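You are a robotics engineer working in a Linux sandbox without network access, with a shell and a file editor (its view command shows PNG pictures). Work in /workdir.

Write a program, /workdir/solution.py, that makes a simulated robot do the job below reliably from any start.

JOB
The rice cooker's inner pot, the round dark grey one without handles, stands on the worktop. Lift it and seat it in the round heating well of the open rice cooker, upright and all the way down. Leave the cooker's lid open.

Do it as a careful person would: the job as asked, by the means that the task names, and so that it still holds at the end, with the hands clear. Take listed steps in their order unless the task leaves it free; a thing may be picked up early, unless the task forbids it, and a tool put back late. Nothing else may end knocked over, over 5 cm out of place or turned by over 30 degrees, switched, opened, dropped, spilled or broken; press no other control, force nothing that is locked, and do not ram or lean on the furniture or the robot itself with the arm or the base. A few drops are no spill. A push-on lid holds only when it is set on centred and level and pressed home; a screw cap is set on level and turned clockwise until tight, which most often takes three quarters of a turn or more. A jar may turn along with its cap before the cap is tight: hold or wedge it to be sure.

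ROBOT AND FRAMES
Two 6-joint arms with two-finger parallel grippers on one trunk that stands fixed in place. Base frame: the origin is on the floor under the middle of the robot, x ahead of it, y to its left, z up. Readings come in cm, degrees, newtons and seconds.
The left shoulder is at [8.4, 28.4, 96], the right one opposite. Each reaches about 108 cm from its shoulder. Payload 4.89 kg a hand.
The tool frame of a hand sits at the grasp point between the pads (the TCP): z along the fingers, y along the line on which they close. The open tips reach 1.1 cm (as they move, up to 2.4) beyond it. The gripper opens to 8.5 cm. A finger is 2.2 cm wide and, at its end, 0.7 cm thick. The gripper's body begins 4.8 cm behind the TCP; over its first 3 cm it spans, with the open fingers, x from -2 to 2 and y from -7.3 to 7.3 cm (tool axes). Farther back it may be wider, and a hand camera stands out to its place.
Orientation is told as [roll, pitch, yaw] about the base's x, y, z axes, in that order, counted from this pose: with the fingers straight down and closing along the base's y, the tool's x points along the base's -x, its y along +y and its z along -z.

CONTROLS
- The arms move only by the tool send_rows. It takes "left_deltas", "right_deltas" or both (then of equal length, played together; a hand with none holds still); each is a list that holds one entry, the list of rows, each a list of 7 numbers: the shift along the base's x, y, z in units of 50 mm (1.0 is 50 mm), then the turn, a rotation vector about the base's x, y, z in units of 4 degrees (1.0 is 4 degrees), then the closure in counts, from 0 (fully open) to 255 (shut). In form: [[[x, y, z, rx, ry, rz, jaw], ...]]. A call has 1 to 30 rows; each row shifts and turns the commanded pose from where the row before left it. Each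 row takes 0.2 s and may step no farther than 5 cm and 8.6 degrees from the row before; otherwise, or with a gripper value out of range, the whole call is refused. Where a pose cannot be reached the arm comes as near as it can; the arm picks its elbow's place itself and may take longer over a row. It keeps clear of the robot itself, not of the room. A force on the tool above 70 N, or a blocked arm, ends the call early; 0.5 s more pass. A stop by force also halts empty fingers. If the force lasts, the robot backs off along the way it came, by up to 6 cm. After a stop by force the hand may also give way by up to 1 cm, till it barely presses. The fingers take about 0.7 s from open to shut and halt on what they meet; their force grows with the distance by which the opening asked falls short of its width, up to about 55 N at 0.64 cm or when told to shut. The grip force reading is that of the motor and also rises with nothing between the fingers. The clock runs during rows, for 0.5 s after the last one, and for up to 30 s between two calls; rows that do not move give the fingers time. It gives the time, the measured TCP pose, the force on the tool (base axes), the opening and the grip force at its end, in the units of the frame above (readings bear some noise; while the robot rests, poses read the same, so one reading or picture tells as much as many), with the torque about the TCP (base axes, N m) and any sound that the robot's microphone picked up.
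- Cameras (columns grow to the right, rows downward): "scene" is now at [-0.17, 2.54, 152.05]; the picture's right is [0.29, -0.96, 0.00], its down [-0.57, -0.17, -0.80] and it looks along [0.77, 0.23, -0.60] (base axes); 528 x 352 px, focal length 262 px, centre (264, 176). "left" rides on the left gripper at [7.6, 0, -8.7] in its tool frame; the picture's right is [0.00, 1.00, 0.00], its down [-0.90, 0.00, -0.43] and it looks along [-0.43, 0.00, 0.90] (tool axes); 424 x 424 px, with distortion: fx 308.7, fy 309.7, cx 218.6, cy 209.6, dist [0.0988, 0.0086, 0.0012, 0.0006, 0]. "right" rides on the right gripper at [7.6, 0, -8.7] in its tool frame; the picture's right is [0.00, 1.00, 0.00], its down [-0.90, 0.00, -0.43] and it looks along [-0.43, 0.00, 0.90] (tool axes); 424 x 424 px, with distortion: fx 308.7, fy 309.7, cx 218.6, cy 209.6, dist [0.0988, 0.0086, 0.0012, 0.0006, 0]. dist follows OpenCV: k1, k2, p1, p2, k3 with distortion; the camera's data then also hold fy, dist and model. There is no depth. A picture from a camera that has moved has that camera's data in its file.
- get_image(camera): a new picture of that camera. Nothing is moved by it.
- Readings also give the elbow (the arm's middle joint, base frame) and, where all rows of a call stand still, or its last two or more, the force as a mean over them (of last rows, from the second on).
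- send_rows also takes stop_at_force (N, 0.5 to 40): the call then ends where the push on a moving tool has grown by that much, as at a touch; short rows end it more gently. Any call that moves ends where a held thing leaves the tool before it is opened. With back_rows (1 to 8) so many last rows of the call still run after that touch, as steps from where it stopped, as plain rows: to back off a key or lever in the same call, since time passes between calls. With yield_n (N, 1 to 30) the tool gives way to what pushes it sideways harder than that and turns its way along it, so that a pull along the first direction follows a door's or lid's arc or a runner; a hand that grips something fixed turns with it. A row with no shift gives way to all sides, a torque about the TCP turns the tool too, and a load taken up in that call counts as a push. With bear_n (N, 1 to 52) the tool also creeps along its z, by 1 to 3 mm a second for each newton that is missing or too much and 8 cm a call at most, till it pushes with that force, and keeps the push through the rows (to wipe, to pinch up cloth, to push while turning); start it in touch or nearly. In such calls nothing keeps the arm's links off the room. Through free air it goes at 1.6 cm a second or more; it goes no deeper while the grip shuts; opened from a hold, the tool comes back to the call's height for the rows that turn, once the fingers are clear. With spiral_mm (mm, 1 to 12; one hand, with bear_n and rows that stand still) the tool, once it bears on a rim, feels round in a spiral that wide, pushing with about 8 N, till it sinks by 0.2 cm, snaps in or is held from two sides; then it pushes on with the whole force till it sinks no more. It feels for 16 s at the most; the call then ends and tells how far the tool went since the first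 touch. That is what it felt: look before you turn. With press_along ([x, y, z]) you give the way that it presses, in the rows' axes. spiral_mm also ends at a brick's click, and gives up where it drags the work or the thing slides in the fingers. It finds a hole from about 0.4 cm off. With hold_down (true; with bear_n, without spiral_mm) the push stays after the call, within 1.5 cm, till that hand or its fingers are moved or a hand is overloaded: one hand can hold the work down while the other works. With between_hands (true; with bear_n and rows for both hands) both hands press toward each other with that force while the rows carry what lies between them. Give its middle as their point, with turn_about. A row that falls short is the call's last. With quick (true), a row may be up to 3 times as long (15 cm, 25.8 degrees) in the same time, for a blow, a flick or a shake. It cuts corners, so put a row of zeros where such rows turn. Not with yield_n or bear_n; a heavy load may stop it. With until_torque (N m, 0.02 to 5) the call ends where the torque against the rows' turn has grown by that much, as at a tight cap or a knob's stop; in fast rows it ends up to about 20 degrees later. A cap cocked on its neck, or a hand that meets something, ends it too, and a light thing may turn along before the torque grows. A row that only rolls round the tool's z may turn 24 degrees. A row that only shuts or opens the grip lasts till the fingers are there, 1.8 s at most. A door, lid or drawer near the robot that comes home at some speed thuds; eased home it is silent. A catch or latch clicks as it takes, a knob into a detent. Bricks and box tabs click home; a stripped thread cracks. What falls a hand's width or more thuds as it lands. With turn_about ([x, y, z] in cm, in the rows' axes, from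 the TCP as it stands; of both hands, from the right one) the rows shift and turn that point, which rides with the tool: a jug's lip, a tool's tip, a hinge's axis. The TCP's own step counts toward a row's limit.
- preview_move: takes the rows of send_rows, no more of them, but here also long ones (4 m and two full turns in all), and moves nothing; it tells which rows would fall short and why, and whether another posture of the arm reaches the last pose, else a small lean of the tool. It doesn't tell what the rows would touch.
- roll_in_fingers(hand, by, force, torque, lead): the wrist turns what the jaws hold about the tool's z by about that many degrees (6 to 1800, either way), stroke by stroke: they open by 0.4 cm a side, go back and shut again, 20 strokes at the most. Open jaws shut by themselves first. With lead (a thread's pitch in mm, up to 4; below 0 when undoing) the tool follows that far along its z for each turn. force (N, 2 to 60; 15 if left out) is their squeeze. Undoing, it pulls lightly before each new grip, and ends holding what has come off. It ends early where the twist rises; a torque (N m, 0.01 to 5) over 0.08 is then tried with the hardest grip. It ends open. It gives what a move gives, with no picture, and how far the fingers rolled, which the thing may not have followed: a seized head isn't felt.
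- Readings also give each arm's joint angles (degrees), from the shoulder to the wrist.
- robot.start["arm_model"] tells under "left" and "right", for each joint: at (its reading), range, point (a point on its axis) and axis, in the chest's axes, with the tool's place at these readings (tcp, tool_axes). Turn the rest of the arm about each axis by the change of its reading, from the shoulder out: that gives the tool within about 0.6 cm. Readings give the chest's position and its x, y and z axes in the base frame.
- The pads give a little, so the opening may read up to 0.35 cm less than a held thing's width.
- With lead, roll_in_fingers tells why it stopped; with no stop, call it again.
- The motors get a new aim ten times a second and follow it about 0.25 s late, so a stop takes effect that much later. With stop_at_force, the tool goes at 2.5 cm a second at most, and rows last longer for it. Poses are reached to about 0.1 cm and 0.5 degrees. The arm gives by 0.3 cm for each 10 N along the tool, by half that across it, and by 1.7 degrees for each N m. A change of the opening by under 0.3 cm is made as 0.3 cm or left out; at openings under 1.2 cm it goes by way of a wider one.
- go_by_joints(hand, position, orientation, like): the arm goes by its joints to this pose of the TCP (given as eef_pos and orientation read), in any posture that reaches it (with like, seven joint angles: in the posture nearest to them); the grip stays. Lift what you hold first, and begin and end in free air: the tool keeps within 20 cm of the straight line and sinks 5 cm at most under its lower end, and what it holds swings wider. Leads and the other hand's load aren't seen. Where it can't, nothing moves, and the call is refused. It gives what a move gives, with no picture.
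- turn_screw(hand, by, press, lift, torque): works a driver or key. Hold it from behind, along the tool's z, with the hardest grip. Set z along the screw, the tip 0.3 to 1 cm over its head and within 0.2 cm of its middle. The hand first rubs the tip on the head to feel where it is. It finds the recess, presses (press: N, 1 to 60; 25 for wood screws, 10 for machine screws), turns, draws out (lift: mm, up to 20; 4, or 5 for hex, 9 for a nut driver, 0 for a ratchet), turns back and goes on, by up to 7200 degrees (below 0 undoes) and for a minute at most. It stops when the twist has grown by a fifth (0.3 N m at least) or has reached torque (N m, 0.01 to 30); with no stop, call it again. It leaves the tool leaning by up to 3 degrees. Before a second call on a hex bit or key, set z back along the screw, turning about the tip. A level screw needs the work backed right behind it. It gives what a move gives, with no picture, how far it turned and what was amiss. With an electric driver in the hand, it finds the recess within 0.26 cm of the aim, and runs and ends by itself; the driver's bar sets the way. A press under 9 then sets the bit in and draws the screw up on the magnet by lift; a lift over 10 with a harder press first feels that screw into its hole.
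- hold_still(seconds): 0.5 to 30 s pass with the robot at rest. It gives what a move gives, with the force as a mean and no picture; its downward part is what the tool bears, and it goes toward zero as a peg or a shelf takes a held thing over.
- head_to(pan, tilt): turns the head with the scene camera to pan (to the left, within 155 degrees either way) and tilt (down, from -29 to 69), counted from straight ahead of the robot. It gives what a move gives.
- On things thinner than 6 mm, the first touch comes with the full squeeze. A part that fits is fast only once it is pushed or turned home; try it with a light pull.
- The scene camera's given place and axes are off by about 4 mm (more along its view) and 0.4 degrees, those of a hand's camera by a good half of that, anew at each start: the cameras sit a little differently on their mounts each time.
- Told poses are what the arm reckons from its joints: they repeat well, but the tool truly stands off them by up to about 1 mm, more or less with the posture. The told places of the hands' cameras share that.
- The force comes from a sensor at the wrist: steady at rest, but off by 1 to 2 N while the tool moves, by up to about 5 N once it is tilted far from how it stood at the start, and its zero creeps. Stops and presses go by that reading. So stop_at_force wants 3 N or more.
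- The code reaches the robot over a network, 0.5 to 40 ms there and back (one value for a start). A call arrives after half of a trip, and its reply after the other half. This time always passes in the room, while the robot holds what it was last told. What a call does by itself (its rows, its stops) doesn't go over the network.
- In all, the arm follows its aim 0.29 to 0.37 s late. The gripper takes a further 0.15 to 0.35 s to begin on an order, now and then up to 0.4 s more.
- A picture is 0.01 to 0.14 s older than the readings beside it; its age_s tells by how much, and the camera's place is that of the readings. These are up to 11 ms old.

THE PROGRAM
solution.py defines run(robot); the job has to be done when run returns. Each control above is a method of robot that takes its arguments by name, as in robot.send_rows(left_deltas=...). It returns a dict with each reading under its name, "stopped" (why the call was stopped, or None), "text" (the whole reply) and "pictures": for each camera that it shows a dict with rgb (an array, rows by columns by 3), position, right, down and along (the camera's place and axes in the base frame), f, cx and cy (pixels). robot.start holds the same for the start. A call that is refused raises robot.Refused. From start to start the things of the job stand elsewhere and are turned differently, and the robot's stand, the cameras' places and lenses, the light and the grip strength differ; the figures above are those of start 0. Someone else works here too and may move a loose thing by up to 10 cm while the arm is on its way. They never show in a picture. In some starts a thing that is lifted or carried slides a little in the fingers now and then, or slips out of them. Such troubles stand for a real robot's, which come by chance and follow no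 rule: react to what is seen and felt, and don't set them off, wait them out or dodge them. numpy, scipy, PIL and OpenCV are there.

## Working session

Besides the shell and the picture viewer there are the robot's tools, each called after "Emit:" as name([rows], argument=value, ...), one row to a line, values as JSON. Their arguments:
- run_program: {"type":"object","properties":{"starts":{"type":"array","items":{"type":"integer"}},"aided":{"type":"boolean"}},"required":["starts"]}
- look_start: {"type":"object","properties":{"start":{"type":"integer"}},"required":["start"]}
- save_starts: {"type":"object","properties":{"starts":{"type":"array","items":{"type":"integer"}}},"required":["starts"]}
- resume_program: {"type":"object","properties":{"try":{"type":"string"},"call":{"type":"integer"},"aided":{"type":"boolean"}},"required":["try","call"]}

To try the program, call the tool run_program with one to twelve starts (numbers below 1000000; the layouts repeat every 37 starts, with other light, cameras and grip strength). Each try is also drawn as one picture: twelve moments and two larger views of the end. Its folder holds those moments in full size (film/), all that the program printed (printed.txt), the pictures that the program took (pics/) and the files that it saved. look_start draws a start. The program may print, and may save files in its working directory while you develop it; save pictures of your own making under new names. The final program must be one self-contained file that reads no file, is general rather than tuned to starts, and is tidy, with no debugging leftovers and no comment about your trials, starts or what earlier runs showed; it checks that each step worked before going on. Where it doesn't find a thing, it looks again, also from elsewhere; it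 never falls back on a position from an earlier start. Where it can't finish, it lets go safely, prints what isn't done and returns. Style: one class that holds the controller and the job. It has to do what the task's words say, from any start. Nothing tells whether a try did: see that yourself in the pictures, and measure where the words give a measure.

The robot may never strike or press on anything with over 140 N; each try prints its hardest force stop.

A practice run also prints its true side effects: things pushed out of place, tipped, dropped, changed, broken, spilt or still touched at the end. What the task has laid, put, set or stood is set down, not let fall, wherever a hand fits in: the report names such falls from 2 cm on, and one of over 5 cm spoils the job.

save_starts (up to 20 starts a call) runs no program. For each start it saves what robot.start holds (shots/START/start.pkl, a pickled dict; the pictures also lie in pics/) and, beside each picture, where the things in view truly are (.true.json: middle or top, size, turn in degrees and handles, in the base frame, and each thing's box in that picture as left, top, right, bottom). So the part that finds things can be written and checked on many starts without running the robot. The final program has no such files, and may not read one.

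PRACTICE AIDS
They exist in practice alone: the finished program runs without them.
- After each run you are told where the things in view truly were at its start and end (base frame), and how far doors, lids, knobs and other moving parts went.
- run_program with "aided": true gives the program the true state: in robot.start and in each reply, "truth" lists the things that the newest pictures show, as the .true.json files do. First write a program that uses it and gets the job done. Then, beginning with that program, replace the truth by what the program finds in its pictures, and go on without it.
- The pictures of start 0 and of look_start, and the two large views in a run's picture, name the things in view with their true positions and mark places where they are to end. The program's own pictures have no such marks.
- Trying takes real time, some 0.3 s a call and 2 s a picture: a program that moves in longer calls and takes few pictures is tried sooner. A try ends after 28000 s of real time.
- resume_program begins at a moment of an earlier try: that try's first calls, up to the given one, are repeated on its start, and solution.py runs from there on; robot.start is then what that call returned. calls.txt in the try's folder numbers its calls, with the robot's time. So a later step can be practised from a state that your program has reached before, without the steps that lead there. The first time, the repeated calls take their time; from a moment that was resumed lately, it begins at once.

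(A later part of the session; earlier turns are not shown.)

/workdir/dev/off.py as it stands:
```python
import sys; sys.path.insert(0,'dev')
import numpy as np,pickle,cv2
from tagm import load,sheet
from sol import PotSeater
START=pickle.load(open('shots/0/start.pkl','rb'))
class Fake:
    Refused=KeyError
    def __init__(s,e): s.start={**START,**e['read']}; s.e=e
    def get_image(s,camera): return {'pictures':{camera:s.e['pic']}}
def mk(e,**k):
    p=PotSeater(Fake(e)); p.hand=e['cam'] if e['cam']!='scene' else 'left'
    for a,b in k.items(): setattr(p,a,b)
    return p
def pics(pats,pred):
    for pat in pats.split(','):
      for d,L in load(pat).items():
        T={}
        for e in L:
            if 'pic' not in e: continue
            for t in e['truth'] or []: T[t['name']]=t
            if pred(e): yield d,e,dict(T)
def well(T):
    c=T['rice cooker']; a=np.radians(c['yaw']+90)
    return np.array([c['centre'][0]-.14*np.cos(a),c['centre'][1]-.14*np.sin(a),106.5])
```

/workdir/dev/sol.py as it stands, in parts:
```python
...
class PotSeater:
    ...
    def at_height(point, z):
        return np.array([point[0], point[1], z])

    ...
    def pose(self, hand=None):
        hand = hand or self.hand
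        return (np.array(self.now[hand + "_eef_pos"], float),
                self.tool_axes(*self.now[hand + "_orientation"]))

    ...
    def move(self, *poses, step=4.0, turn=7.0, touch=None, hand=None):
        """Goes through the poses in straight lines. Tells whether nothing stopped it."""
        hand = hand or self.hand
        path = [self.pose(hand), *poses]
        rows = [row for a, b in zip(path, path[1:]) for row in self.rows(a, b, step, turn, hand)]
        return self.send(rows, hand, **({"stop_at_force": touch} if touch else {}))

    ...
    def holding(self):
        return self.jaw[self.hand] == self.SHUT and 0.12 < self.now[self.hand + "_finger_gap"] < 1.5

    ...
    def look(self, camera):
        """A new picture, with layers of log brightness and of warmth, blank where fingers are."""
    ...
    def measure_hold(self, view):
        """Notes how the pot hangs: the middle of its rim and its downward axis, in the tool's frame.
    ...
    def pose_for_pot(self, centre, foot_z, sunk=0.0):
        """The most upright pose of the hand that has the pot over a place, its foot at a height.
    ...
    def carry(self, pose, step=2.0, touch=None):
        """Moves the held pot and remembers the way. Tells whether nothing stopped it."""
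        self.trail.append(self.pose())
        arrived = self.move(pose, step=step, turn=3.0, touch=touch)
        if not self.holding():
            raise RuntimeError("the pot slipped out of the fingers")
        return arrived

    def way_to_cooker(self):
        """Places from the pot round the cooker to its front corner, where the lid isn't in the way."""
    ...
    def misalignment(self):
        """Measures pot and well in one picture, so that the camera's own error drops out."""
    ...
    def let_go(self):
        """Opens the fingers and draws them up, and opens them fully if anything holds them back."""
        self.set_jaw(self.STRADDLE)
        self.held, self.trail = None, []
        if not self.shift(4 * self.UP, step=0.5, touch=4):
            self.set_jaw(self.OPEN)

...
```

View /workdir/dev/t.png

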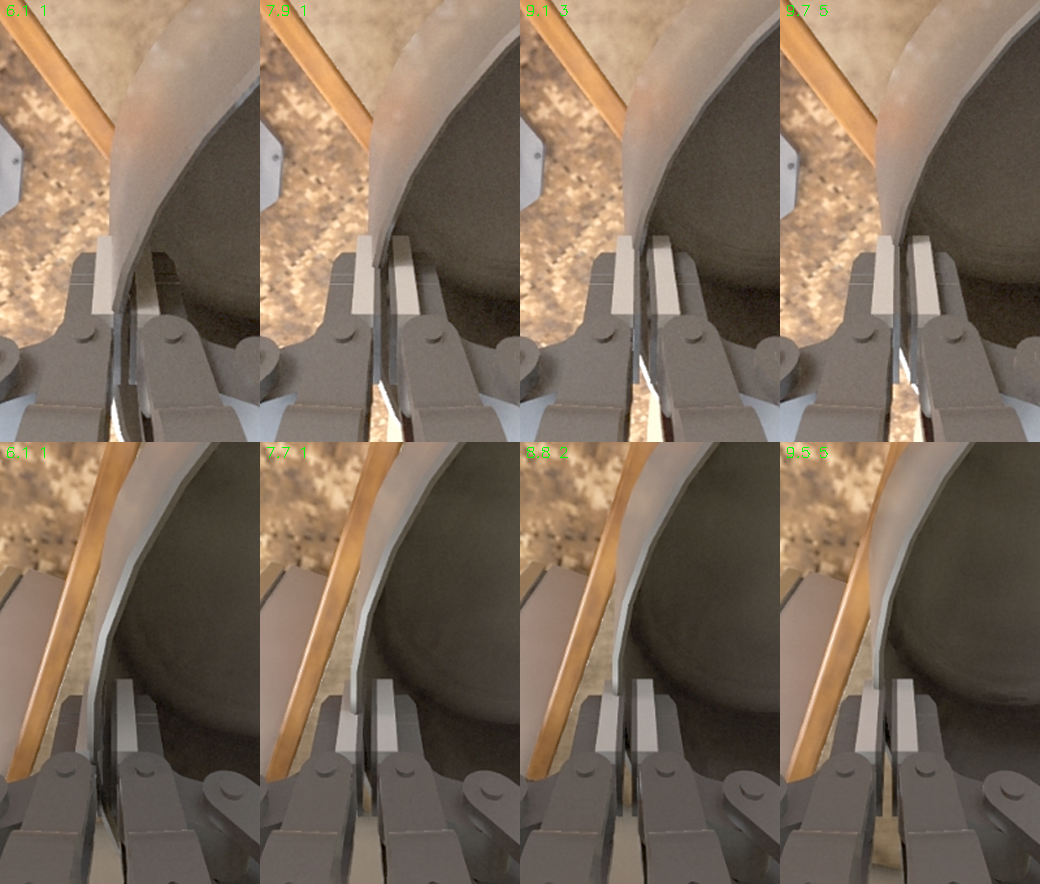

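```bash
cd /workdir && wc -l dev/sol.py && cat dev/sol.py
```

```text
562 dev/sol.py
"""Seats the rice cooker's inner pot in the heating well of the open cooker.

The head camera finds pot and cooker, a hand camera measures them, and one hand takes the pot by
its wall and lowers it into the well. Lengths are in cm, angles in degrees, forces in newtons.
"""
import cv2
import numpy as np
from scipy.spatial.transform import Rotation


class PotSeater:
    """The controller of the robot and the job."""

    # The pot, standing on the worktop.
    WORKTOP = 87.0
    POT_HEIGHT = 14.2
    RIM_INNER, RIM_OUTER = 10.75, 11.0
    WALL = 10.5
    RIM_Z = WORKTOP + POT_HEIGHT

    # The cooker: the steel ring round its well, and the raised lid.
    RING_INNER, RING_OUTER = 11.75, 13.05
    RING_Z = WORKTOP + 19.5
    LID_BEHIND, LID_ABOVE, LID_RADIUS = 15.5, 15.1, 13.0

    # The hand, and how the pot hangs in it.
    SHUT, STRADDLE, OPEN = 255, 60, 0
    FINGERTIP = 2.3
    GRIP_ABOVE_RIM = -1.0
    SAG = 1.8
    RELEASE_Z = RING_Z + FINGERTIP + 0.4
    TRAVEL_Z = RING_Z + 15.5
    TUCKED = 27.0

    # Where the pot is raised: this far from the well, and this far round from the cooker's front.
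    BESIDE, CORNER = 29.0, 40.0

    ATTEMPTS = 10
    UP = np.array([0.0, 0.0, 1.0])

    def __init__(self, robot):
        self.robot = robot
        self.now = dict(robot.start)
        chest = np.array(self.now["chest position"], float)
        axes = np.array(self.now["chest axes"], float)
        self.pivot = {hand: chest + np.array(arm["point"][0]) @ axes
                      for hand, arm in self.now["arm_model"].items()}
        self.jaw = {"left": self.OPEN, "right": self.OPEN}
        self.hand = None
        self.well = None
        self.lid_bearing = None
        self.empty_shade = None
        self.pot = None
        self.held = None
        self.trail = []

    # ------------------------------------------------------------------ geometry

    @staticmethod
    def turn(axes, angles):
        return Rotation.from_euler(axes, angles, degrees=True).as_matrix()

    @staticmethod
    def bearing(vector):
        return np.degrees(np.arctan2(vector[1], vector[0]))

    @staticmethod
    def heading(bearing):
        angle = np.radians(bearing)
        return np.stack([np.cos(angle), np.sin(angle), 0 * angle], -1)

    @staticmethod
    def at_height(point, z):
        return np.array([point[0], point[1], z])

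    @staticmethod
    def apart(a, b):
        return float(np.hypot(a[0] - b[0], a[1] - b[1]))

    def circle(self, radius, count=120, first=0.0, last=360.0):
        return radius * self.heading(np.linspace(first, last, count, endpoint=False))

    def outward(self, point):
        """The level direction in which the working arm stretches to get to a point."""
        return self.heading(self.bearing(point - self.pivot[self.hand]))

    def tool_axes(self, roll, pitch, yaw):
        return self.turn("xyz", [roll, pitch, yaw]) @ np.diag([-1.0, 1.0, -1.0])

    def grip_axes(self, centre, lean=0.0):
        """Fingers down and closing across the near wall; a lean raises the pot's far side."""
        return self.tool_axes(lean, 0, self.bearing(self.outward(centre)) - 90)

    # ------------------------------------------------------------------ motion

    def pose(self, hand=None):
        hand = hand or self.hand
        return (np.array(self.now[hand + "_eef_pos"], float),
                self.tool_axes(*self.now[hand + "_orientation"]))

    def rows(self, start, end, step, turn, hand):
        shift = end[0] - start[0]
        twist = np.degrees(Rotation.from_matrix(end[1] @ start[1].T).as_rotvec())
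        count = int(np.ceil(max(1, np.linalg.norm(shift) / step, np.linalg.norm(twist) / turn)))
        return [[*(shift / count / 5).tolist(), *(twist / count / 4).tolist(), self.jaw[hand]]] * count

    def send(self, rows, hand, **options):
        for first in range(0, len(rows), 30):
            reply = self.robot.send_rows(**{hand + "_deltas": [rows[first:first + 30]]}, **options)
            self.now.update(reply)
            if reply["stopped"]:
                return False
        return True

    def move(self, *poses, step=4.0, turn=7.0, touch=None, hand=None):
        """Goes through the poses in straight lines. Tells whether nothing stopped it."""
        hand = hand or self.hand
        path = [self.pose(hand), *poses]
        rows = [row for a, b in zip(path, path[1:]) for row in self.rows(a, b, step, turn, hand)]
        return self.send(rows, hand, **({"stop_at_force": touch} if touch else {}))

    def shift(self, by, **options):
        place, axes = self.pose()
        return self.move((place + by, axes), **options)

    def set_jaw(self, closure):
        self.jaw[self.hand] = closure
        self.send([[0, 0, 0, 0, 0, 0, closure]] * 6, self.hand)

    def first_in_reach(self, poses, spare=1.0):
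        """The first of the poses that the arm reaches with some room to spare."""
        for place, axes in poses:
            beyond = (place + spare * self.outward(place), axes)
            rows = self.rows(self.pose(), beyond, 400, 360, self.hand)
            reply = self.robot.preview_move(**{self.hand + "_deltas": [rows]})
            if self.hand + " hand would fall short" not in reply:
                return place, axes
        raise RuntimeError("a place is out of the arm's reach")

    def rise(self, z):
        """Brings the empty hand up to a height, drawing it in where the arm is too short for that."""
        place, axes = self.pose()
        if place[2] < z - 1:
            back = -self.outward(place)
            self.move(self.first_in_reach((self.at_height(place, z) + by * back, axes)
                                          for by in range(0, 30, 3)))

    def tuck(self, hand):
        """Draws a hand straight in toward its shoulder, out of the view and off the worktop."""
        place, axes = self.pose(hand)
        pivot = self.pivot[hand]
        if self.apart(place, pivot) > self.TUCKED + 5:
            goal = pivot + self.TUCKED * self.heading(self.bearing(place - pivot))
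            self.move((self.at_height(goal, self.TRAVEL_Z - 2), axes), hand=hand)

    def steady_force(self):
        self.now.update(self.robot.hold_still(seconds=0.8))
        return np.array(self.now[self.hand + "_mean force"], float)

    def holding(self):
        return self.jaw[self.hand] == self.SHUT and 0.12 < self.now[self.hand + "_finger_gap"] < 1.5

    # ------------------------------------------------------------------ pictures

    @staticmethod
    def project(view, points):
        ray = np.float32(points) - np.float32(view["position"])
        depth = np.maximum(ray @ np.float32(view["along"]), 0.01)
        x = np.clip(ray @ np.float32(view["right"]) / depth, -3, 3)
        y = np.clip(ray @ np.float32(view["down"]) / depth, -3, 3)
        if view.get("dist") is not None:
            k1, k2, p1, p2, k3 = map(float, view["dist"])
            r2 = x * x + y * y
            gain = np.maximum(1 + r2 * (k1 + r2 * (k2 + r2 * k3)), 0.7)
            x, y = (x * gain + 2 * p1 * x * y + p2 * (r2 + 2 * x * x),
                    y * gain + 2 * p2 * x * y + p1 * (r2 + 2 * y * y))
        return np.float32(np.stack([view["f"] * x + view["cx"],
                                    view.get("fy", view["f"]) * y + view["cy"]], -1))

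    def look(self, camera):
        """A new picture, with layers of log brightness and of warmth, blank where fingers are."""
        view = dict(self.robot.get_image(camera=camera)["pictures"][camera])
        rgb = cv2.GaussianBlur(np.float32(view["rgb"]), (0, 0), 0.7) + 8
        view["light"] = np.log(0.6 * rgb[..., 0] + 0.4 * rgb[..., 1])
        view["warmth"] = np.log(rgb[..., 0] / rgb[..., 2])
        if camera != "scene":
            place, axes = self.pose(camera)
            half = self.now[camera + "_finger_gap"] / 2
            tip = self.FINGERTIP + 0.2 - half / 4
            outline = [(1.3, half - 0.3, tip), (1.3, half + 1.2, tip), (2, half + 4, -2.5),
                       (2, half + 4, -4.8), (2, half - 0.6, -4.8)]
            for side in (-1, 1):
                finger = np.array([(face * x, side * y, z) for x, y, z in outline for face in (-1, 1)])
                self.blank(view, place + finger @ axes.T)
        return view

    def blank(self, view, body):
        hull = cv2.convexHull(np.int32(self.project(view, body)))
        cv2.fillConvexPoly(view["light"], hull, float("nan"))

    def sample(self, view, points, layer="light"):
        return cv2.remap(view[layer], self.project(view, points), None, cv2.INTER_LINEAR,
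                         borderMode=cv2.BORDER_CONSTANT, borderValue=float("nan"))

    def contrast(self, view, low, high, full, least, layer="light"):
        """For each row of point pairs, from -1 to 1: how well the high ones outshine the low ones.

        A difference counts fully from about `full` on. Rows with a smaller share than `least` in
        sight are marked down.
        """
        votes = np.tanh((self.sample(view, high, layer) - self.sample(view, low, layer)) / full)
        return np.nansum(votes, -1) / np.maximum(np.isfinite(votes).sum(-1), least * votes.shape[-1])

    @staticmethod
    def grid(centre, span, pitch):
        x, y = np.meshgrid(*[np.arange(-span, span + pitch / 2, pitch)] * 2)
        return centre + np.stack([x.ravel(), y.ravel(), np.zeros(x.size)], -1)

    def fit(self, score, centre, span):
        """The best centre near a guess, and its score(centres, edge width), from coarse to fine."""
        for reach, pitch, width in ((span, 0.4, 0.5), (0.8, 0.16, 0.3), (0.32, 0.04, 0.16)):
            centres = self.grid(centre, min(reach, span), pitch)
            scores = score(centres[:, None], width)
            centre = centres[scores.argmax()]
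        return centre, scores.max()

    # ------------------------------------------------------------------ head camera

    def in_range(self, z):
        """Places at a height that are ahead of the robot and within the range of its arms."""
        places = self.grid(np.array([0.0, 0.0, z]), 130, 1.0)
        nearest = np.min([np.hypot(*(places - pivot)[:, :2].T) for pivot in self.pivot.values()], 0)
        return places[(places[:, 0] > 25) & (nearest < 105)]

    def clear_of_cooker(self, places):
        """Whether the pot has room to stand there."""
        return np.linalg.norm((places - self.well)[..., :2], axis=-1) > self.RING_INNER + self.RIM_INNER

    def spot_pot(self, view):
        """The pot is a dark opening over a wall that is greyer and darker than the worktop."""
        places = self.in_range(self.RIM_Z)
        places = places[self.clear_of_cooker(places)]
        centres = places[:, None]
        opening = self.contrast(view, centres + self.circle(self.RIM_INNER - 1.3, 36),
                                centres + self.circle(self.RIM_OUTER + 1.3, 36), 0.4, 0.8)
        away = self.heading(self.bearing((places - view["position"]).T))[:, None]
        across = np.cross(self.UP, away)

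        def outline(inset):
            radius = self.RIM_INNER - inset
            sides = [(0, side * radius, -z) for side in (-1, 1) for z in np.linspace(3, 13, 6)]
            foot = self.circle(radius, 12, 105, 270) + (inset - self.POT_HEIGHT) * self.UP
            x, y, z = np.vstack([sides, foot]).T[..., None]
            return centres + x * away + y * across + z * self.UP

        wall, beside = outline(1.5), outline(-1.5)
        scores = (0.5 * opening + 0.3 * self.contrast(view, wall, beside, 0.15, 0.8, "warmth")
                  + 0.2 * self.contrast(view, wall, beside, 0.4, 0.8))
        return places[scores.argmax()] if scores.max() > 0.58 else None

    def spot_cooker(self, view):
        """The cooker is a thin bright ring with a dark disc standing behind it.

        Gives the middle of the ring and the bearing of the lid from there.
        """
        places = self.in_range(self.RING_Z)
        centres = places[:, None]
        ring = centres + self.circle((self.RING_INNER + self.RING_OUTER) / 2, 36)
        scores = np.mean([self.contrast(view, centres + self.circle(radius, 36), ring, 0.5, 0.8)
                          for radius in (self.RING_INNER - 2.5, self.RING_OUTER + 1)], 0)
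        bearings = np.arange(0.0, 360.0, 5.0)
        behind = self.heading(bearings)[:, None]
        x, y, _ = self.circle(1, 24).T[..., None]
        spokes = x * np.cross(self.UP, behind) + y * self.UP
        best, found = 0.9, None
        for _ in range(8):
            place, score = places[scores.argmax()], scores.max()
            hub = place + self.LID_BEHIND * behind + self.LID_ABOVE * self.UP
            lids = self.contrast(view, hub + (self.LID_RADIUS - 2) * spokes,
                                 hub + (self.LID_RADIUS + 2) * spokes, 0.8, 0.5)
            if score > 0.3 and score + lids.max() > best:
                best, found = score + lids.max(), (place, bearings[lids.argmax()])
            scores[np.linalg.norm(places - place, axis=1) < 4] = -1
        return found

    def sightings(self, spot):
        """What `spot` finds with the arms out of the way, in one direction of the head after another."""
        if self.hand:
            self.rise(self.TRAVEL_Z)
        for hand in self.pivot:
            self.tuck(hand)
        for direction in (None, (15, 35), (-25, 35), (50, 35), (-60, 35), (0, 55)):
            if direction:
                self.now.update(self.robot.head_to(pan=direction[0], tilt=direction[1]))
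            found = spot(self.look("scene"))
            if found is not None:
                yield found

    # ------------------------------------------------------------------ hand camera

    def view_from_above(self, centre, short, z):
        """Opens the hand and takes a picture of a place from `short` in front of it, at a height."""
        out = self.outward(centre)
        axes = self.tool_axes(0, 0, self.bearing(out))
        self.rise(z)
        self.jaw[self.hand] = self.OPEN
        if not self.move(self.first_in_reach((self.at_height(centre, z) - (short + more) * out, axes)
                                             for more in range(0, 24, 3))):
            raise RuntimeError("the arm was stopped on its way")
        return self.look(self.hand)

    def measure_rim(self, view, guess, span, needed):
        """The middle of the standing pot's rim, which is darker inside than outside."""
        def score(centres, width):
            return self.contrast(view, centres + self.circle(self.RIM_INNER - width),
                                 centres + self.circle(self.RIM_INNER + width), 0.3, 0.25)

        centre, quality = self.fit(score, guess, span)
        return centre if quality > needed and self.clear_of_cooker(centre) else None

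    def measure_ring(self, view, guess, span, least):
        """The middle of the bright ring that lies between the well and the cooker's black edge."""
        def score(centres, width):
            edges = ((self.RING_INNER, -width), (self.RING_OUTER, width))
            return np.mean([self.contrast(view, centres + self.circle(radius + off),
                                          centres + self.circle(radius - off), 0.6, least)
                            for radius, off in edges], 0)

        centre, quality = self.fit(score, guess, span)
        return centre if quality > 0.3 else None

    def measure_hold(self, view):
        """Notes how the pot hangs: the middle of its rim and its downward axis, in the tool's frame.

        The wall is between the pads, so the pot can swing round them but hardly shift across them.
        """
        place, axes = self.pose()
        sag = self.turn("x", self.SAG)

        def score(centres, width):
            inside, outside = (place + (centres + self.circle(radius, 60, -90, -10) @ sag.T) @ axes.T
                               for radius in (self.RIM_INNER - width, self.RIM_INNER + width))
            astray = np.hypot(centres[:, 0, 0], centres[:, 0, 1]) - self.WALL
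            return self.contrast(view, inside, outside, 0.4, 0.4) - 0.15 * astray ** 2

        centre, quality = self.fit(score, self.WALL * sag[:, 1] + self.GRIP_ABOVE_RIM * self.UP, 3.6)
        if quality < 0.55:
            raise RuntimeError("the pot doesn't hang in the fingers as it should")
        self.held = centre, sag[:, 2]

    def pot_in_well(self, view):
        """Whether the well is darker than when it was empty, with nothing sticking out over its ring."""
        def light(*radii):
            return self.sample(view, np.stack([self.well + self.circle(radius) for radius in radii]))

        ring, inside = light(self.RING_INNER + 0.5), np.nanmedian(light(3, 6, 8.5))
        shade = np.nanmedian(ring) - inside
        if self.empty_shade is None:
            self.empty_shade = shade
        covered = np.sum(ring - inside < shade / 3) / np.isfinite(ring).sum()
        return shade > self.empty_shade + 0.3 and covered < 0.08

    # ------------------------------------------------------------------ the job

    def inspect_well(self):
        """Finds the well and tells whether the pot is seated in it."""
        def close_look():
            for _ in range(2):
                view = self.view_from_above(self.well, 11, self.TRAVEL_Z)
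                guess, self.well = self.well, self.measure_ring(view, self.well, 12, 0.4)
                if self.well is None or self.apart(guess, self.well) < 3:
                    break
            return view

        view = close_look() if self.well is not None else None
        sightings = self.sightings(self.spot_cooker)
        while self.well is None:
            self.well, self.lid_bearing = next(sightings, (None, None))
            if self.well is None:
                raise RuntimeError("the open cooker wasn't found")
            self.hand = self.hand or min(self.pivot, key=lambda h: self.apart(self.pivot[h], self.well))
            view = close_look()
        return self.pot_in_well(view)

    def find_pot(self):
        def close_look(guess):
            return self.measure_rim(self.view_from_above(guess, 13, self.RIM_Z + 17), guess, 14, 0.45)

        if self.pot is not None:
            self.pot = close_look(self.pot)
        sightings = self.sightings(self.spot_pot)
        while self.pot is None:
            guess = next(sightings, None)
            if guess is None:
                raise RuntimeError("the pot wasn't found standing on the worktop")
            self.pot = close_look(guess)

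    def straddle_wall(self):
        """Puts the open fingers astride the pot's near wall. Tells whether the pot is still there."""
        self.jaw[self.hand] = self.STRADDLE
        for heights, options in (((7.5, 6.0, 4.5), {}), ((self.GRIP_ABOVE_RIM,), {"step": 0.5, "touch": 5})):
            wall = self.pot - self.WALL * self.outward(self.pot)
            goal = self.first_in_reach(((wall + z * self.UP, self.grip_axes(self.pot)) for z in heights), 0.3)
            arrived = self.move(goal, **options)
            seen = self.measure_rim(self.look(self.hand), self.pot, 3, 0.75)
            if not arrived or seen is None:
                return False
            moved, self.pot = self.apart(seen, self.pot), seen
            if moved > 1.2:
                return False
        return True

    def take_pot(self):
        for _ in range(5):
            self.find_pot()
            if self.straddle_wall():
                self.set_jaw(self.SHUT)
                if self.holding():
                    self.measure_hold(self.look(self.hand))
                    return
                self.set_jaw(self.STRADDLE)
            self.shift(4 * self.UP, step=1.0)
        raise RuntimeError("the pot couldn't be gripped")

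    def pot_point(self, depth):
        """The point on the held pot's axis at a depth below its rim."""
        place, axes = self.pose()
        return place + axes @ (self.held[0] + depth * self.held[1])

    def pose_for_pot(self, centre, foot_z, sunk=0.0):
        """The most upright pose of the hand that has the pot over a place, its foot at a height.

        Of a pot that is `sunk` into the well, the middle of the sunk part is kept over that place.
        """
        rim, down = self.held
        point = rim + (self.POT_HEIGHT - sunk / 2) * down

        def leaning(lean):
            axes = self.grip_axes(centre, lean)
            dip = 0 if sunk else self.RIM_INNER * np.sin(np.radians(max(0, lean - self.SAG)))
            return self.at_height(centre, foot_z + sunk / 2 + dip) - axes @ point, axes

        return self.first_in_reach(map(leaning, range(0, 17, 2)), 0.6)

    def carry(self, pose, step=2.0, touch=None):
        """Moves the held pot and remembers the way. Tells whether nothing stopped it."""
        self.trail.append(self.pose())
        arrived = self.move(pose, step=step, turn=3.0, touch=touch)
        if not self.holding():
            raise RuntimeError("the pot slipped out of the fingers")
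        return arrived

    def way_to_cooker(self):
        """Places from the pot round the cooker to its front corner, where the lid isn't in the way."""
        front = self.lid_bearing + 180
        aside = (self.bearing(self.pot - self.well) - front + 180) % 360 - 180
        count = 2 + int(abs(abs(aside) - self.CORNER) / 25)
        bearings = front + np.linspace(aside, np.copysign(self.CORNER, aside), count)
        distances = np.linspace(max(self.apart(self.pot, self.well), self.BESIDE), self.BESIDE, count)
        return self.well + distances[1:, None] * self.heading(bearings[1:])

    def bring_over_well(self):
        low, clear = self.WORKTOP + 4, self.RING_Z + 3.5
        place, axes = self.pose()
        way = self.way_to_cooker()
        if not (self.carry((place + 4 * self.UP, axes), step=1.0)
                and all(self.carry(self.pose_for_pot(centre, low)) for centre in way)
                and self.carry(self.pose_for_pot(way[-1], clear))):
            raise RuntimeError("the arm was stopped with the pot")
        self.measure_hold(self.look(self.hand))
        for _ in range(4):
            if not self.carry(self.pose_for_pot(self.well, clear), touch=5):
                raise RuntimeError("the pot met something on its way over the cooker")
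            if self.misalignment() < 0.8:
                return
        raise RuntimeError("the pot couldn't be brought in line with the well")

    def misalignment(self):
        """Measures pot and well in one picture, so that the camera's own error drops out."""
        view = self.look(self.hand)
        self.measure_hold(view)
        rim, foot = self.pot_point(0), self.pot_point(self.POT_HEIGHT)
        round_wall = self.circle(self.WALL) @ self.pose()[1].T
        self.blank(view, np.vstack([rim + round_wall, foot + round_wall]))
        seen = self.measure_ring(view, self.well, 4, 0.15)
        if seen is None:
            raise RuntimeError("the well wasn't seen under the pot")
        self.well = seen
        return self.apart(foot, seen)

    def lower_into_well(self):
        """Lowers the pot in stages, giving way to the well's wall, till the fingers are just above the ring.

        Any deeper, the outer finger would jam between pot and well.
        """
        unloaded = self.steady_force()
        foot_z = self.RING_Z + 1
        for _ in range(14):
            sunk = np.clip(self.RING_Z - foot_z, 0, self.POT_HEIGHT)
            place, axes = self.pose_for_pot(self.well, foot_z, sunk)
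            place[2] = max(place[2], self.RELEASE_Z)
            arrived = self.carry((place, axes), step=0.5, touch=4)
            if self.pose()[0][2] < self.RELEASE_Z + 0.3:
                return
            if arrived:
                foot_z -= 3
            push = self.at_height(self.steady_force() - unloaded, 0)
            size = np.linalg.norm(push)
            if size > 0.6:
                self.well = self.well + push * min(0.15, 0.4 / size)
        raise RuntimeError("the pot wouldn't go down into the well")

    def let_go(self):
        """Opens the fingers and draws them up, and opens them fully if anything holds them back."""
        self.set_jaw(self.STRADDLE)
        self.held, self.trail = None, []
        if not self.shift(4 * self.UP, step=0.5, touch=4):
            self.set_jaw(self.OPEN)

    def put_back(self):
        """Takes a pot that is still in the hand back the way it came, and frees the fingers."""
        if self.hand is None or self.jaw[self.hand] != self.SHUT:
            return
        if self.holding():
            self.move(*reversed(self.trail[1:]), step=1.5, turn=3.0)
        if self.holding() and self.trail:
            place, axes = self.pose()
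            self.move((self.at_height(place, self.RIM_Z), axes), step=0.5, touch=3)
        self.let_go()

    def withdraw(self):
        self.put_back()
        if self.hand:
            self.rise(self.TRAVEL_Z)
            self.tuck(self.hand)

    def run(self):
        trouble = "the pot isn't seen seated in the well"
        for attempts_left in range(self.ATTEMPTS, -1, -1):
            try:
                self.put_back()
                if self.inspect_well():
                    trouble = None
                    break
                if attempts_left:
                    self.take_pot()
                    self.bring_over_well()
                    self.lower_into_well()
                    self.let_go()
            except (RuntimeError, self.robot.Refused) as error:
                trouble = str(error)
                print("Setback:", trouble)
        try:
            self.withdraw()
        except (RuntimeError, self.robot.Refused) as error:
            print("The arm isn't drawn back:", error)
        print(f"Not done: the pot isn't seated, because {trouble}." if trouble else
              "Done: the pot is seated in the well and the lid is open.")


def run(robot):
    PotSeater(robot).run()
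```

```bash
cd /workdir && cp dev/sol.py dev/sol_v4.py && python3 - <<'EOF'
p='dev/sol.py'
s=open(p).read()

def rep(a,b,n=1):
    global s
    assert s.count(a)==n,(a,s.count(a))
    s=s.replace(a,b)

rep('''    FINGERTIP = 2.3
    GRIP_ABOVE_RIM = -1.0
''','''    FINGERTIP = 2.3
    GRIP_DEPTH = 1.0
''')
rep('self.WALL * sag[:, 1] + self.GRIP_ABOVE_RIM * self.UP','self.WALL * sag[:, 1] - self.GRIP_DEPTH * self.UP')
rep('((self.GRIP_ABOVE_RIM,), {"step"','((-self.GRIP_DEPTH,), {"step"')

rep('''        """Moves the held pot and remembers the way. Tells whether nothing stopped it."""
        self.trail.append(self.pose())
        arrived''','''        """Moves the held pot. Tells whether nothing stopped it."""
        arrived''')

rep('''        low, clear = self.WORKTOP + 4, self.RING_Z + 3.5
        place, axes = self.pose()
        way = self.way_to_cooker()
        if not (self.carry((place + 4 * self.UP, axes), step=1.0)
                and all(self.carry(self.pose_for_pot(centre, low)) for centre in way)
                and self.carry(self.pose_for_pot(way[-1], clear))):
            raise RuntimeError("the arm was stopped with the pot")
        self.measure_hold(self.look(self.hand))
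        for _ in range(4):
            if not self.carry(self.pose_for_pot(self.well, clear), touch=5):
                raise RuntimeError("the pot met something on its way over the cooker")
            if self.misalignment() < 0.8:
''','''        """Carries the pot low to the cooker, up beside it and across, and remembers the way."""
        def leg(pose, **options):
            if not self.carry(pose, **options):
                raise RuntimeError("the pot met something on its way")
            self.trail.append(self.pose())

        low, clear = self.WORKTOP + 4, self.RING_Z + 3.5
        place, axes = self.pose()
        way = self.way_to_cooker()
        leg((place + 4 * self.UP, axes), step=1.0)
        for centre in way:
            leg(self.pose_for_pot(centre, low))
        leg(self.pose_for_pot(way[-1], clear))
        self.measure_hold(self.look(self.hand))
        for _ in range(4):
            leg(self.pose_for_pot(self.well, clear), touch=5)
            if self.misalignment() < 0.8:
''')

rep('''            if size > 0.6:
                self.well = self.well + push * min(0.15, 0.4 / size)
''','''            if size > 0.6:
                self.well = self.well + push / size * np.clip(0.15 * size, 0.1 if arrived else 0.25, 0.4)
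''')

rep('''        if self.holding():
            self.move(*reversed(self.trail[1:]), step=1.5, turn=3.0)
        if self.holding() and self.trail:
            place, axes = self.pose()
            self.move((self.at_height(place, self.RIM_Z), axes), step=0.5, touch=3)
        self.let_go()
''','''        if self.holding() and self.trail:
            place, axes = self.pose()
            above = self.at_height(place, max(place[2], self.trail[-1][0][2]))
            self.move((above, axes), *reversed(self.trail), step=1.5, turn=3.0)
        if self.holding():
            place, axes = self.pose()
            self.move((self.at_height(place, self.RIM_Z - self.GRIP_DEPTH), axes), step=0.5, touch=3)
        self.let_go()
''')
open(p,'w').write(s)
EOF
cat dev/harness.py; echo ------; cat dev/fault.py; echo ------; cat dev/mkfault.py; echo -----; cat dev/held.py
```

```text
# ---- development harness ----
import pickle, sys, traceback
_LOG = []
class _Spy:
    def __init__(s, r): s._r = r; s.start = r.start; s.Refused = r.Refused; s.last = r.start; s.n = 0
    def __getattr__(s, name):
        f = getattr(s._r, name)
        def call(**k):
            r = f(**k); s.n += 1
            fr = sys._getframe(1); st = []
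            while fr and len(st) < 7:
                st.append(fr.f_code.co_name); fr = fr.f_back
            e = dict(kind=name, n=s.n, stack=st, args={a: b for a, b in k.items() if 'deltas' not in a}, truth=r.get('truth'))
            if name == 'get_image':
                e.update(cam=k['camera'], pic=r['pictures'][k['camera']], tag='/'.join(x for x in st[1:4]))
                e['read'] = {a: b for a, b in s.last.items() if a not in ('pictures', 'truth')}
            else:
                e['read'] = {a: b for a, b in r.items() if a not in ('pictures', 'truth')}
                if name != 'preview_move': s.last = r
                if r.get('stopped') and not ('lower_into_well' in st and 'changed' in r['stopped']): print('  stop', s.n, [x for x in st if x not in ('send', 'move', 'carry', 'shift')][0], 't', r['t'], str(r['stopped'])[:70])
            _LOG.append(e)
            return r
        return call
def _trace(name):
    f = getattr(PotSeater, name)
    def g(self, *a, **k):
        r = f(self, *a, **k); _LOG.append(dict(kind='note', name=name, result=r, caller=sys._getframe(1).f_code.co_name)); return r
    setattr(PotSeater, name, g)
for _n in ('fit', 'spot_pot', 'spot_cooker', 'misalignment', 'pot_in_well'): _trace(_n)
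def run(robot):
    try: PotSeater(_Spy(robot)).run()
    finally: pickle.dump(_LOG, open('log.pkl', 'wb'))
------

# ---- development only: emulate a trouble once, chosen by the start pose ----
_MODES = __MODES__
_carry = PotSeater.carry
def _faulty(self, pose, step=2.0, touch=None):
    key = round(self.robot.start['left_eef_pos'][0], 2)
    mode = _MODES.get(key)
    if mode is not None and not getattr(self, '_done', False):
        if mode == 'abort' and touch == 4 and pose[0][2] < 117:
            self._done = True; print('FAULT abort'); raise RuntimeError('emulated')
        if mode != 'abort' and touch == 5:
            self._done = True; print('FAULT drop at', mode)
            p, a = self.pose()
            if mode: _carry(self, (p + mode * (pose[0] - p), pose[1] if mode > .4 else a), step)
            self.send([[0, 0, 0, 0, 0, 0, 225]] * 4, self.hand)
            self.send([[0, 0, 0, 0, 0, 0, 255]] * 6, self.hand)
            raise RuntimeError('emulated slip')
    return _carry(self, pose, step, touch)
PotSeater.carry = _faulty
------
import sys,pickle
M={}
for a in sys.argv[1:]:
    s,m=a.split(':'); M[round(pickle.load(open(f'shots/{s}/start.pkl','rb'))['left_eef_pos'][0],2)]=m if m=='abort' else float(m)
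open('solution.py','w').write(open('dev/sol.py').read()+open('dev/fault.py').read().replace('__MODES__',repr(M))+open('dev/harness.py').read())
print(M)
-----
import sys; sys.path.insert(0,'dev')
import pickle,glob,numpy as np
from off import mk
def held(pats):
  """pictures of a gripped pot: dir, entry, true centre in the tool frame, tilt, index of the grip"""
  for pat in pats:
    for d in sorted(glob.glob(pat)):
      L=pickle.load(open(d+'/log.pkl','rb')); g=0
      for e in L:
        if e['kind']=='send_rows' and 'set_jaw' in e['stack'] and 'take_pot' in e['stack']: g+=1
        if 'pic' not in e or e['cam']=='scene' or not e['truth']: continue
        r=e['read']; h=e['cam']; T={t['name']:t for t in e['truth']}
        if not .12<r[h+'_finger_gap']<1.0 or 'rice cooker pot' not in T: continue
        p=mk(e); P,A=p.pose(); t=T['rice cooker pot']
        yield d,e,(np.array(t['centre'])-P)@A,t,g
if __name__=='__main__':
  last=None
  for d,e,c,t,g in held(sys.argv[1:]):
    if d!=last: print('\n'+d[5:],end=' '); last=d
    z=e['read'][e['cam']+'_eef_pos'][2]
    print('|' if z<104 and t['foot_top_z'][0]<87.2 else '','(%.1f %.1f %.1f %d°)'%(*c,t['tilt']),end='')
  print()
```

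```bash
cd /workdir && python3 dev/mkfault.py 1:abort 11:abort 21:abort && python3 -c "import ast;ast.parse(open('solution.py').read())"
```

```text
{51.93: 'abort', 42.64: 'abort', 53.21: 'abort'}
```

Emit:
run_program(starts=[1,4,11,21,34,35,36], aided=true)

```text
start 1: the program ran to its end; ended at 136 s after 94 calls; force stops 0; side effects: none; picture: runs/021_start1/film.png
truly, at the start (base frame, cm): rice cooker pot middle [75.7, 8.2, 94.1], turned -88.0 degrees; rice cooker cook key middle [72.8, 38.3, 100.7], slid to -0.0 (shut 0.0, open 0.3); rice cooker stop key middle [76.4, 34.8, 100.7], slid to -0.0 (shut 0.0, open 0.3); rice cooker middle [85.1, 47.1, 97.0], turned -45.0 degrees
truly, at the end (base frame, cm): rice cooker pot middle [84.9, 46.9, 98.6], turned -77.0 degrees; rice cooker well top [85.0, 47.0, 91.5], turned -45.0 degrees; rice cooker cook key middle [72.8, 38.4, 100.7], slid to -0.0 (shut 0.0, open 0.3)
truly, parts that move: rice cooker cook key slides from 0 (shut) to 3 (open) mm: -0 at the start, -0 to -0 on the way, -0 at the end; rice cooker stop key slides from 0 (shut) to 3 (open) mm: -0 at the start, -0 to -0 on the way, -0 at the end; rice cooker lid turns from 0 (shut) to 92 (open) degrees: 91.5 at the start, 91.5 to 91.6 on the way, 91.6 at the end
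FAULT abort
Setback: emulated
  stop 41 put_back t 63.2 stopped in row 8 (left hand): the force on the tool changed by as much
Done: the pot is seated in the well and the lid is open.

start 4: the program ran to its end; ended at 73 s after 60 calls; force stops 0; side effects: none; picture: runs/021_start4/film.png
truly, at the start (base frame, cm): rice cooker pot middle [51.1, -53.9, 94.1], turned 41.0 degrees
truly, at the end (base frame, cm): rice cooker pot middle [93.3, -34.0, 98.6], turned 51.0 degrees
truly, parts that move: rice cooker stop key slides from 0 (shut) to 3 (open) mm: -0 at the start, -0 to -0 on the way, -0 at the end; rice cooker cook key slides from 0 (shut) to 3 (open) mm: -0 at the start, -0 to -0 on the way, -0 at the end; rice cooker lid turns from 0 (shut) to 92 (open) degrees: 91.5 at the start, 91.5 to 91.5 on the way, 91.5 at the end
Done: the pot is seated in the well and the lid is open.

start 11: the program ran to its end; ended at 151 s after 104 calls; force stops 0; side effects: none; picture: runs/021_start11/film.png
truly, at the start (base frame, cm): rice cooker pot middle [75.8, 6.3, 94.1], turned 1.0 degrees; rice cooker cook key middle [77.8, 33.3, 100.7], slid to -0.0 (shut 0.0, open 0.3)
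truly, at the end (base frame, cm): rice cooker pot middle [90.4, 42.2, 98.6], turned 42.0 degrees; rice cooker well top [90.0, 42.0, 91.5], turned -45.0 degrees
truly, parts that move: rice cooker cook key slides from 0 (shut) to 3 (open) mm: -0 at the start, -0 to -0 on the way, -0 at the end; rice cooker lid turns from 0 (shut) to 92 (open) degrees: 91.5 at the start, 91.5 to 91.6 on the way, 91.6 at the end; rice cooker stop key slides from 0 (shut) to 3 (open) mm: -0 at the start, -0 to -0 on the way, -0 at the end
FAULT abort
Setback: emulated
Done: the pot is seated in the well and the lid is open.

start 21: the program ran to its end; ended at 170 s after 121 calls; force stops 0; side effects: none; picture: runs/021_start21/film.png
truly, at the start (base frame, cm): rice cooker pot middle [74.6, 13.6, 94.1], turned -83.0 degrees; rice cooker cook key middle [72.8, 38.3, 100.7], slid to -0.0 (shut 0.0, open 0.3); rice cooker stop key middle [76.4, 34.8, 100.7], slid to -0.0 (shut 0.0, open 0.3); rice cooker middle [85.1, 47.1, 97.0], turned -45.0 degrees
truly, at the end (base frame, cm): rice cooker pot middle [84.6, 47.1, 98.6], turned -13.0 degrees; rice cooker well top [85.0, 47.0, 91.5], turned -45.0 degrees; rice cooker cook key middle [72.8, 38.4, 100.7], slid to -0.0 (shut 0.0, open 0.3)
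truly, parts that move: rice cooker cook key slides from 0 (shut) to 3 (open) mm: -0 at the start, -0 to -0 on the way, -0 at the end; rice cooker stop key slides from 0 (shut) to 3 (open) mm: -0 at the start, -0 to -0 on the way, -0 at the end; rice cooker lid turns from 0 (shut) to 92 (open) degrees: 91.5 at the start, 91.5 to 91.6 on the way, 91.6 at the end
FAULT abort
Setback: emulated
  stop 41 put_back t 61.7 stopped in row 9 (left hand): the force on the tool changed by as much
  stop 71 _faulty t 97.5 stopped in row 1 (left hand): the held thing left the tool; the comman
Setback: the pot slipped out of the fingers
Done: the pot is seated in the well and the lid is open.

start 34: the program ran to its end; ended at 88 s after 65 calls; force stops 0; side effects: none; picture: runs/021_start34/film.png
truly, at the start (base frame, cm): rice cooker pot middle [70.9, 7.6, 94.1], turned 72.0 degrees; rice cooker cook key middle [72.8, 38.3, 100.7], slid to -0.0 (shut 0.0, open 0.3); rice cooker stop key middle [76.4, 34.8, 100.7], slid to -0.0 (shut 0.0, open 0.3)
truly, at the end (base frame, cm): rice cooker pot middle [84.7, 46.9, 98.6], turned 107.0 degrees; rice cooker well top [85.0, 47.0, 91.5], turned -45.0 degrees; rice cooker cook key middle [72.8, 38.4, 100.7], slid to -0.0 (shut 0.0, open 0.3)
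truly, parts that move: rice cooker cook key slides from 0 (shut) to 3 (open) mm: -0 at the start, -0 to -0 on the way, -0 at the end; rice cooker stop key slides from 0 (shut) to 3 (open) mm: -0 at the start, -0 to -0 on the way, -0 at the end; rice cooker lid turns from 0 (shut) to 92 (open) degrees: 91.5 at the start, 91.5 to 91.5 on the way, 91.5 at the end
Done: the pot is seated in the well and the lid is open.

start 35: the program ran to its end; ended at 85 s after 65 calls; force stops 0; side effects: none; picture: runs/021_start35/film.png
truly, at the start (base frame, cm): rice cooker pot middle [72.3, 2.5, 94.1], turned -74.0 degrees; rice cooker cook key middle [72.8, 38.3, 100.7], slid to -0.0 (shut 0.0, open 0.3); rice cooker stop key middle [76.4, 34.8, 100.7], slid to -0.0 (shut 0.0, open 0.3)
truly, at the end (base frame, cm): rice cooker pot middle [84.7, 46.8, 98.6], turned -43.0 degrees; rice cooker well top [85.0, 47.0, 91.5], turned -45.0 degrees; rice cooker cook key middle [72.8, 38.4, 100.7], slid to -0.0 (shut 0.0, open 0.3)
truly, parts that move: rice cooker cook key slides from 0 (shut) to 3 (open) mm: -0 at the start, -0 to -0 on the way, -0 at the end; rice cooker stop key slides from 0 (shut) to 3 (open) mm: -0 at the start, -0 to -0 on the way, -0 at the end; rice cooker lid turns from 0 (shut) to 92 (open) degrees: 91.5 at the start, 91.5 to 91.6 on the way, 91.6 at the end
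Done: the pot is seated in the well and the lid is open.

start 36: the program ran to its end; ended at 129 s after 94 calls; force stops 0; side effects: none; picture: runs/021_start36/film.png
truly, at the start (base frame, cm): rice cooker pot middle [73.3, 8.6, 94.1], turned -62.0 degrees; rice cooker middle [85.1, 47.1, 97.0], turned -45.0 degrees; rice cooker lid middle [96.1, 58.0, 121.6], turned to 91.5 degrees (shut 0.0, open 92.0)
truly, at the end (base frame, cm): rice cooker pot middle [84.7, 47.0, 98.6], turned -12.0 degrees; rice cooker well top [85.0, 47.0, 91.5], turned -45.0 degrees; rice cooker cook key middle [72.8, 38.4, 100.7], slid to -0.0 (shut 0.0, open 0.3)
truly, parts that move: rice cooker lid turns from 0 (shut) to 92 (open) degrees: 91.5 at the start, 91.5 to 91.6 on the way, 91.6 at the end; rice cooker cook key slides from 0 (shut) to 3 (open) mm: -0 at the start, -0 to -0 on the way, -0 at the end; rice cooker stop key slides from 0 (shut) to 3 (open) mm: -0 at the start, -0 to -0 on the way, -0 at the end
  stop 41 _faulty t 48.8 stopped in row 4 (left hand): the force on the tool changed by as much
Setback: the pot met something on its way
  stop 44 put_back t 58.7 stopped in row 5 (left hand): the force on the tool changed by as much
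Done: the pot is seated in the well and the lid is open.
```

```bash
cd /workdir && python3 dev/held.py 'runs/021_*'; cat dev/dump.py; python3 dev/dump.py runs/021_start36 2>&1 | sed -n 1,60p
```

```text
021_start1 | (-0.3 10.6 6.2 0°) (-0.3 10.5 6.4 2°) (-0.3 10.5 6.4 1°)| (-1.2 10.5 6.2 0°) (-1.6 10.4 6.4 1°) (-1.6 10.3 6.8 2°)
021_start11 | (0.4 10.7 6.3 0°) (0.4 10.5 6.5 1°) (0.4 10.6 6.4 2°)| (1.0 10.5 6.2 0°) (1.0 10.4 6.4 2°) (0.9 10.4 6.3 1°)
021_start21 | (0.0 10.7 6.3 0°) (0.1 10.6 6.5 1°) (0.2 10.6 7.0 1°)| (1.1 10.4 6.2 0°)| (1.7 10.4 6.2 0°) (1.6 10.4 6.9 2°) (1.5 10.3 6.8 1°)
021_start34 | (0.4 10.5 6.3 0°) (0.5 10.4 6.8 2°) (0.5 10.3 6.8 2°)
021_start35 | (0.5 10.5 6.2 0°) (0.5 10.4 6.3 1°) (0.5 10.3 6.3 2°)
021_start36 | (0.1 10.7 6.2 0°) (0.2 10.2 9.2 3°)| (1.0 10.4 6.2 0°) (0.9 10.4 6.8 2°) (1.0 10.3 6.7 2°)
021_start4 | (-1.6 10.4 6.2 0°) (-1.7 10.3 6.3 1°) (-1.6 10.3 6.3 5°)
import sys,pickle,numpy as np
L=pickle.load(open(sys.argv[1]+'/log.pkl','rb')); a=int(sys.argv[2]); b=int(sys.argv[3]); n=0
H=[e['cam'] for e in L if e['kind']=='get_image' and e['cam']!='scene']; h=H[0] if H else 'left'
for e in L:
    n=e.get('n',n)
    if not a<=n<=b: continue
    if e['kind']=='note':
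        r=e['result']; print('      ',e['name'],e['caller'],[np.round(x,2).tolist() for x in r] if isinstance(r,tuple) else r); continue
    st=[x for x in e['stack'] if x not in('send','move','carry','shift','look','first_in_reach','<genexpr>')][:2]
    if e['kind']=='preview_move':
        if any('short' in k for k in e['read']): print(n,'short',st[0])
        continue
    r=e['read']; T={t['name']:t for t in e['truth'] or []}; p=T.get('rice cooker pot'); c=T.get('rice cooker')
    if e['kind']=='get_image': print(n,'PIC',e['cam'],st,'pot',p and (p['centre'],p['tilt'],p['foot_top_z']),'cooker',c and c['centre'][:2])
    else: print(n,e['kind'],st[0],'t',r['t'],r[h+'_eef_pos'],r[h+'_orientation'],'F',r[h+'_wrist_force'],'T',r[h+'_ft_torque'],'gap',r[h+'_finger_gap'],(r['stopped'] or '')[:90], r['text'][r['text'].find('sound'):][:60] if 'sound' in r['text'] else '')
Traceback (most recent call last):
  File "/workdir/dev/dump.py", line 2, in <module>
    L=pickle.load(open(sys.argv[1]+'/log.pkl','rb')); a=int(sys.argv[2]); b=int(sys.argv[3]); n=0
                                                            ~~~~~~~~^^^
IndexError: list index out of range
```

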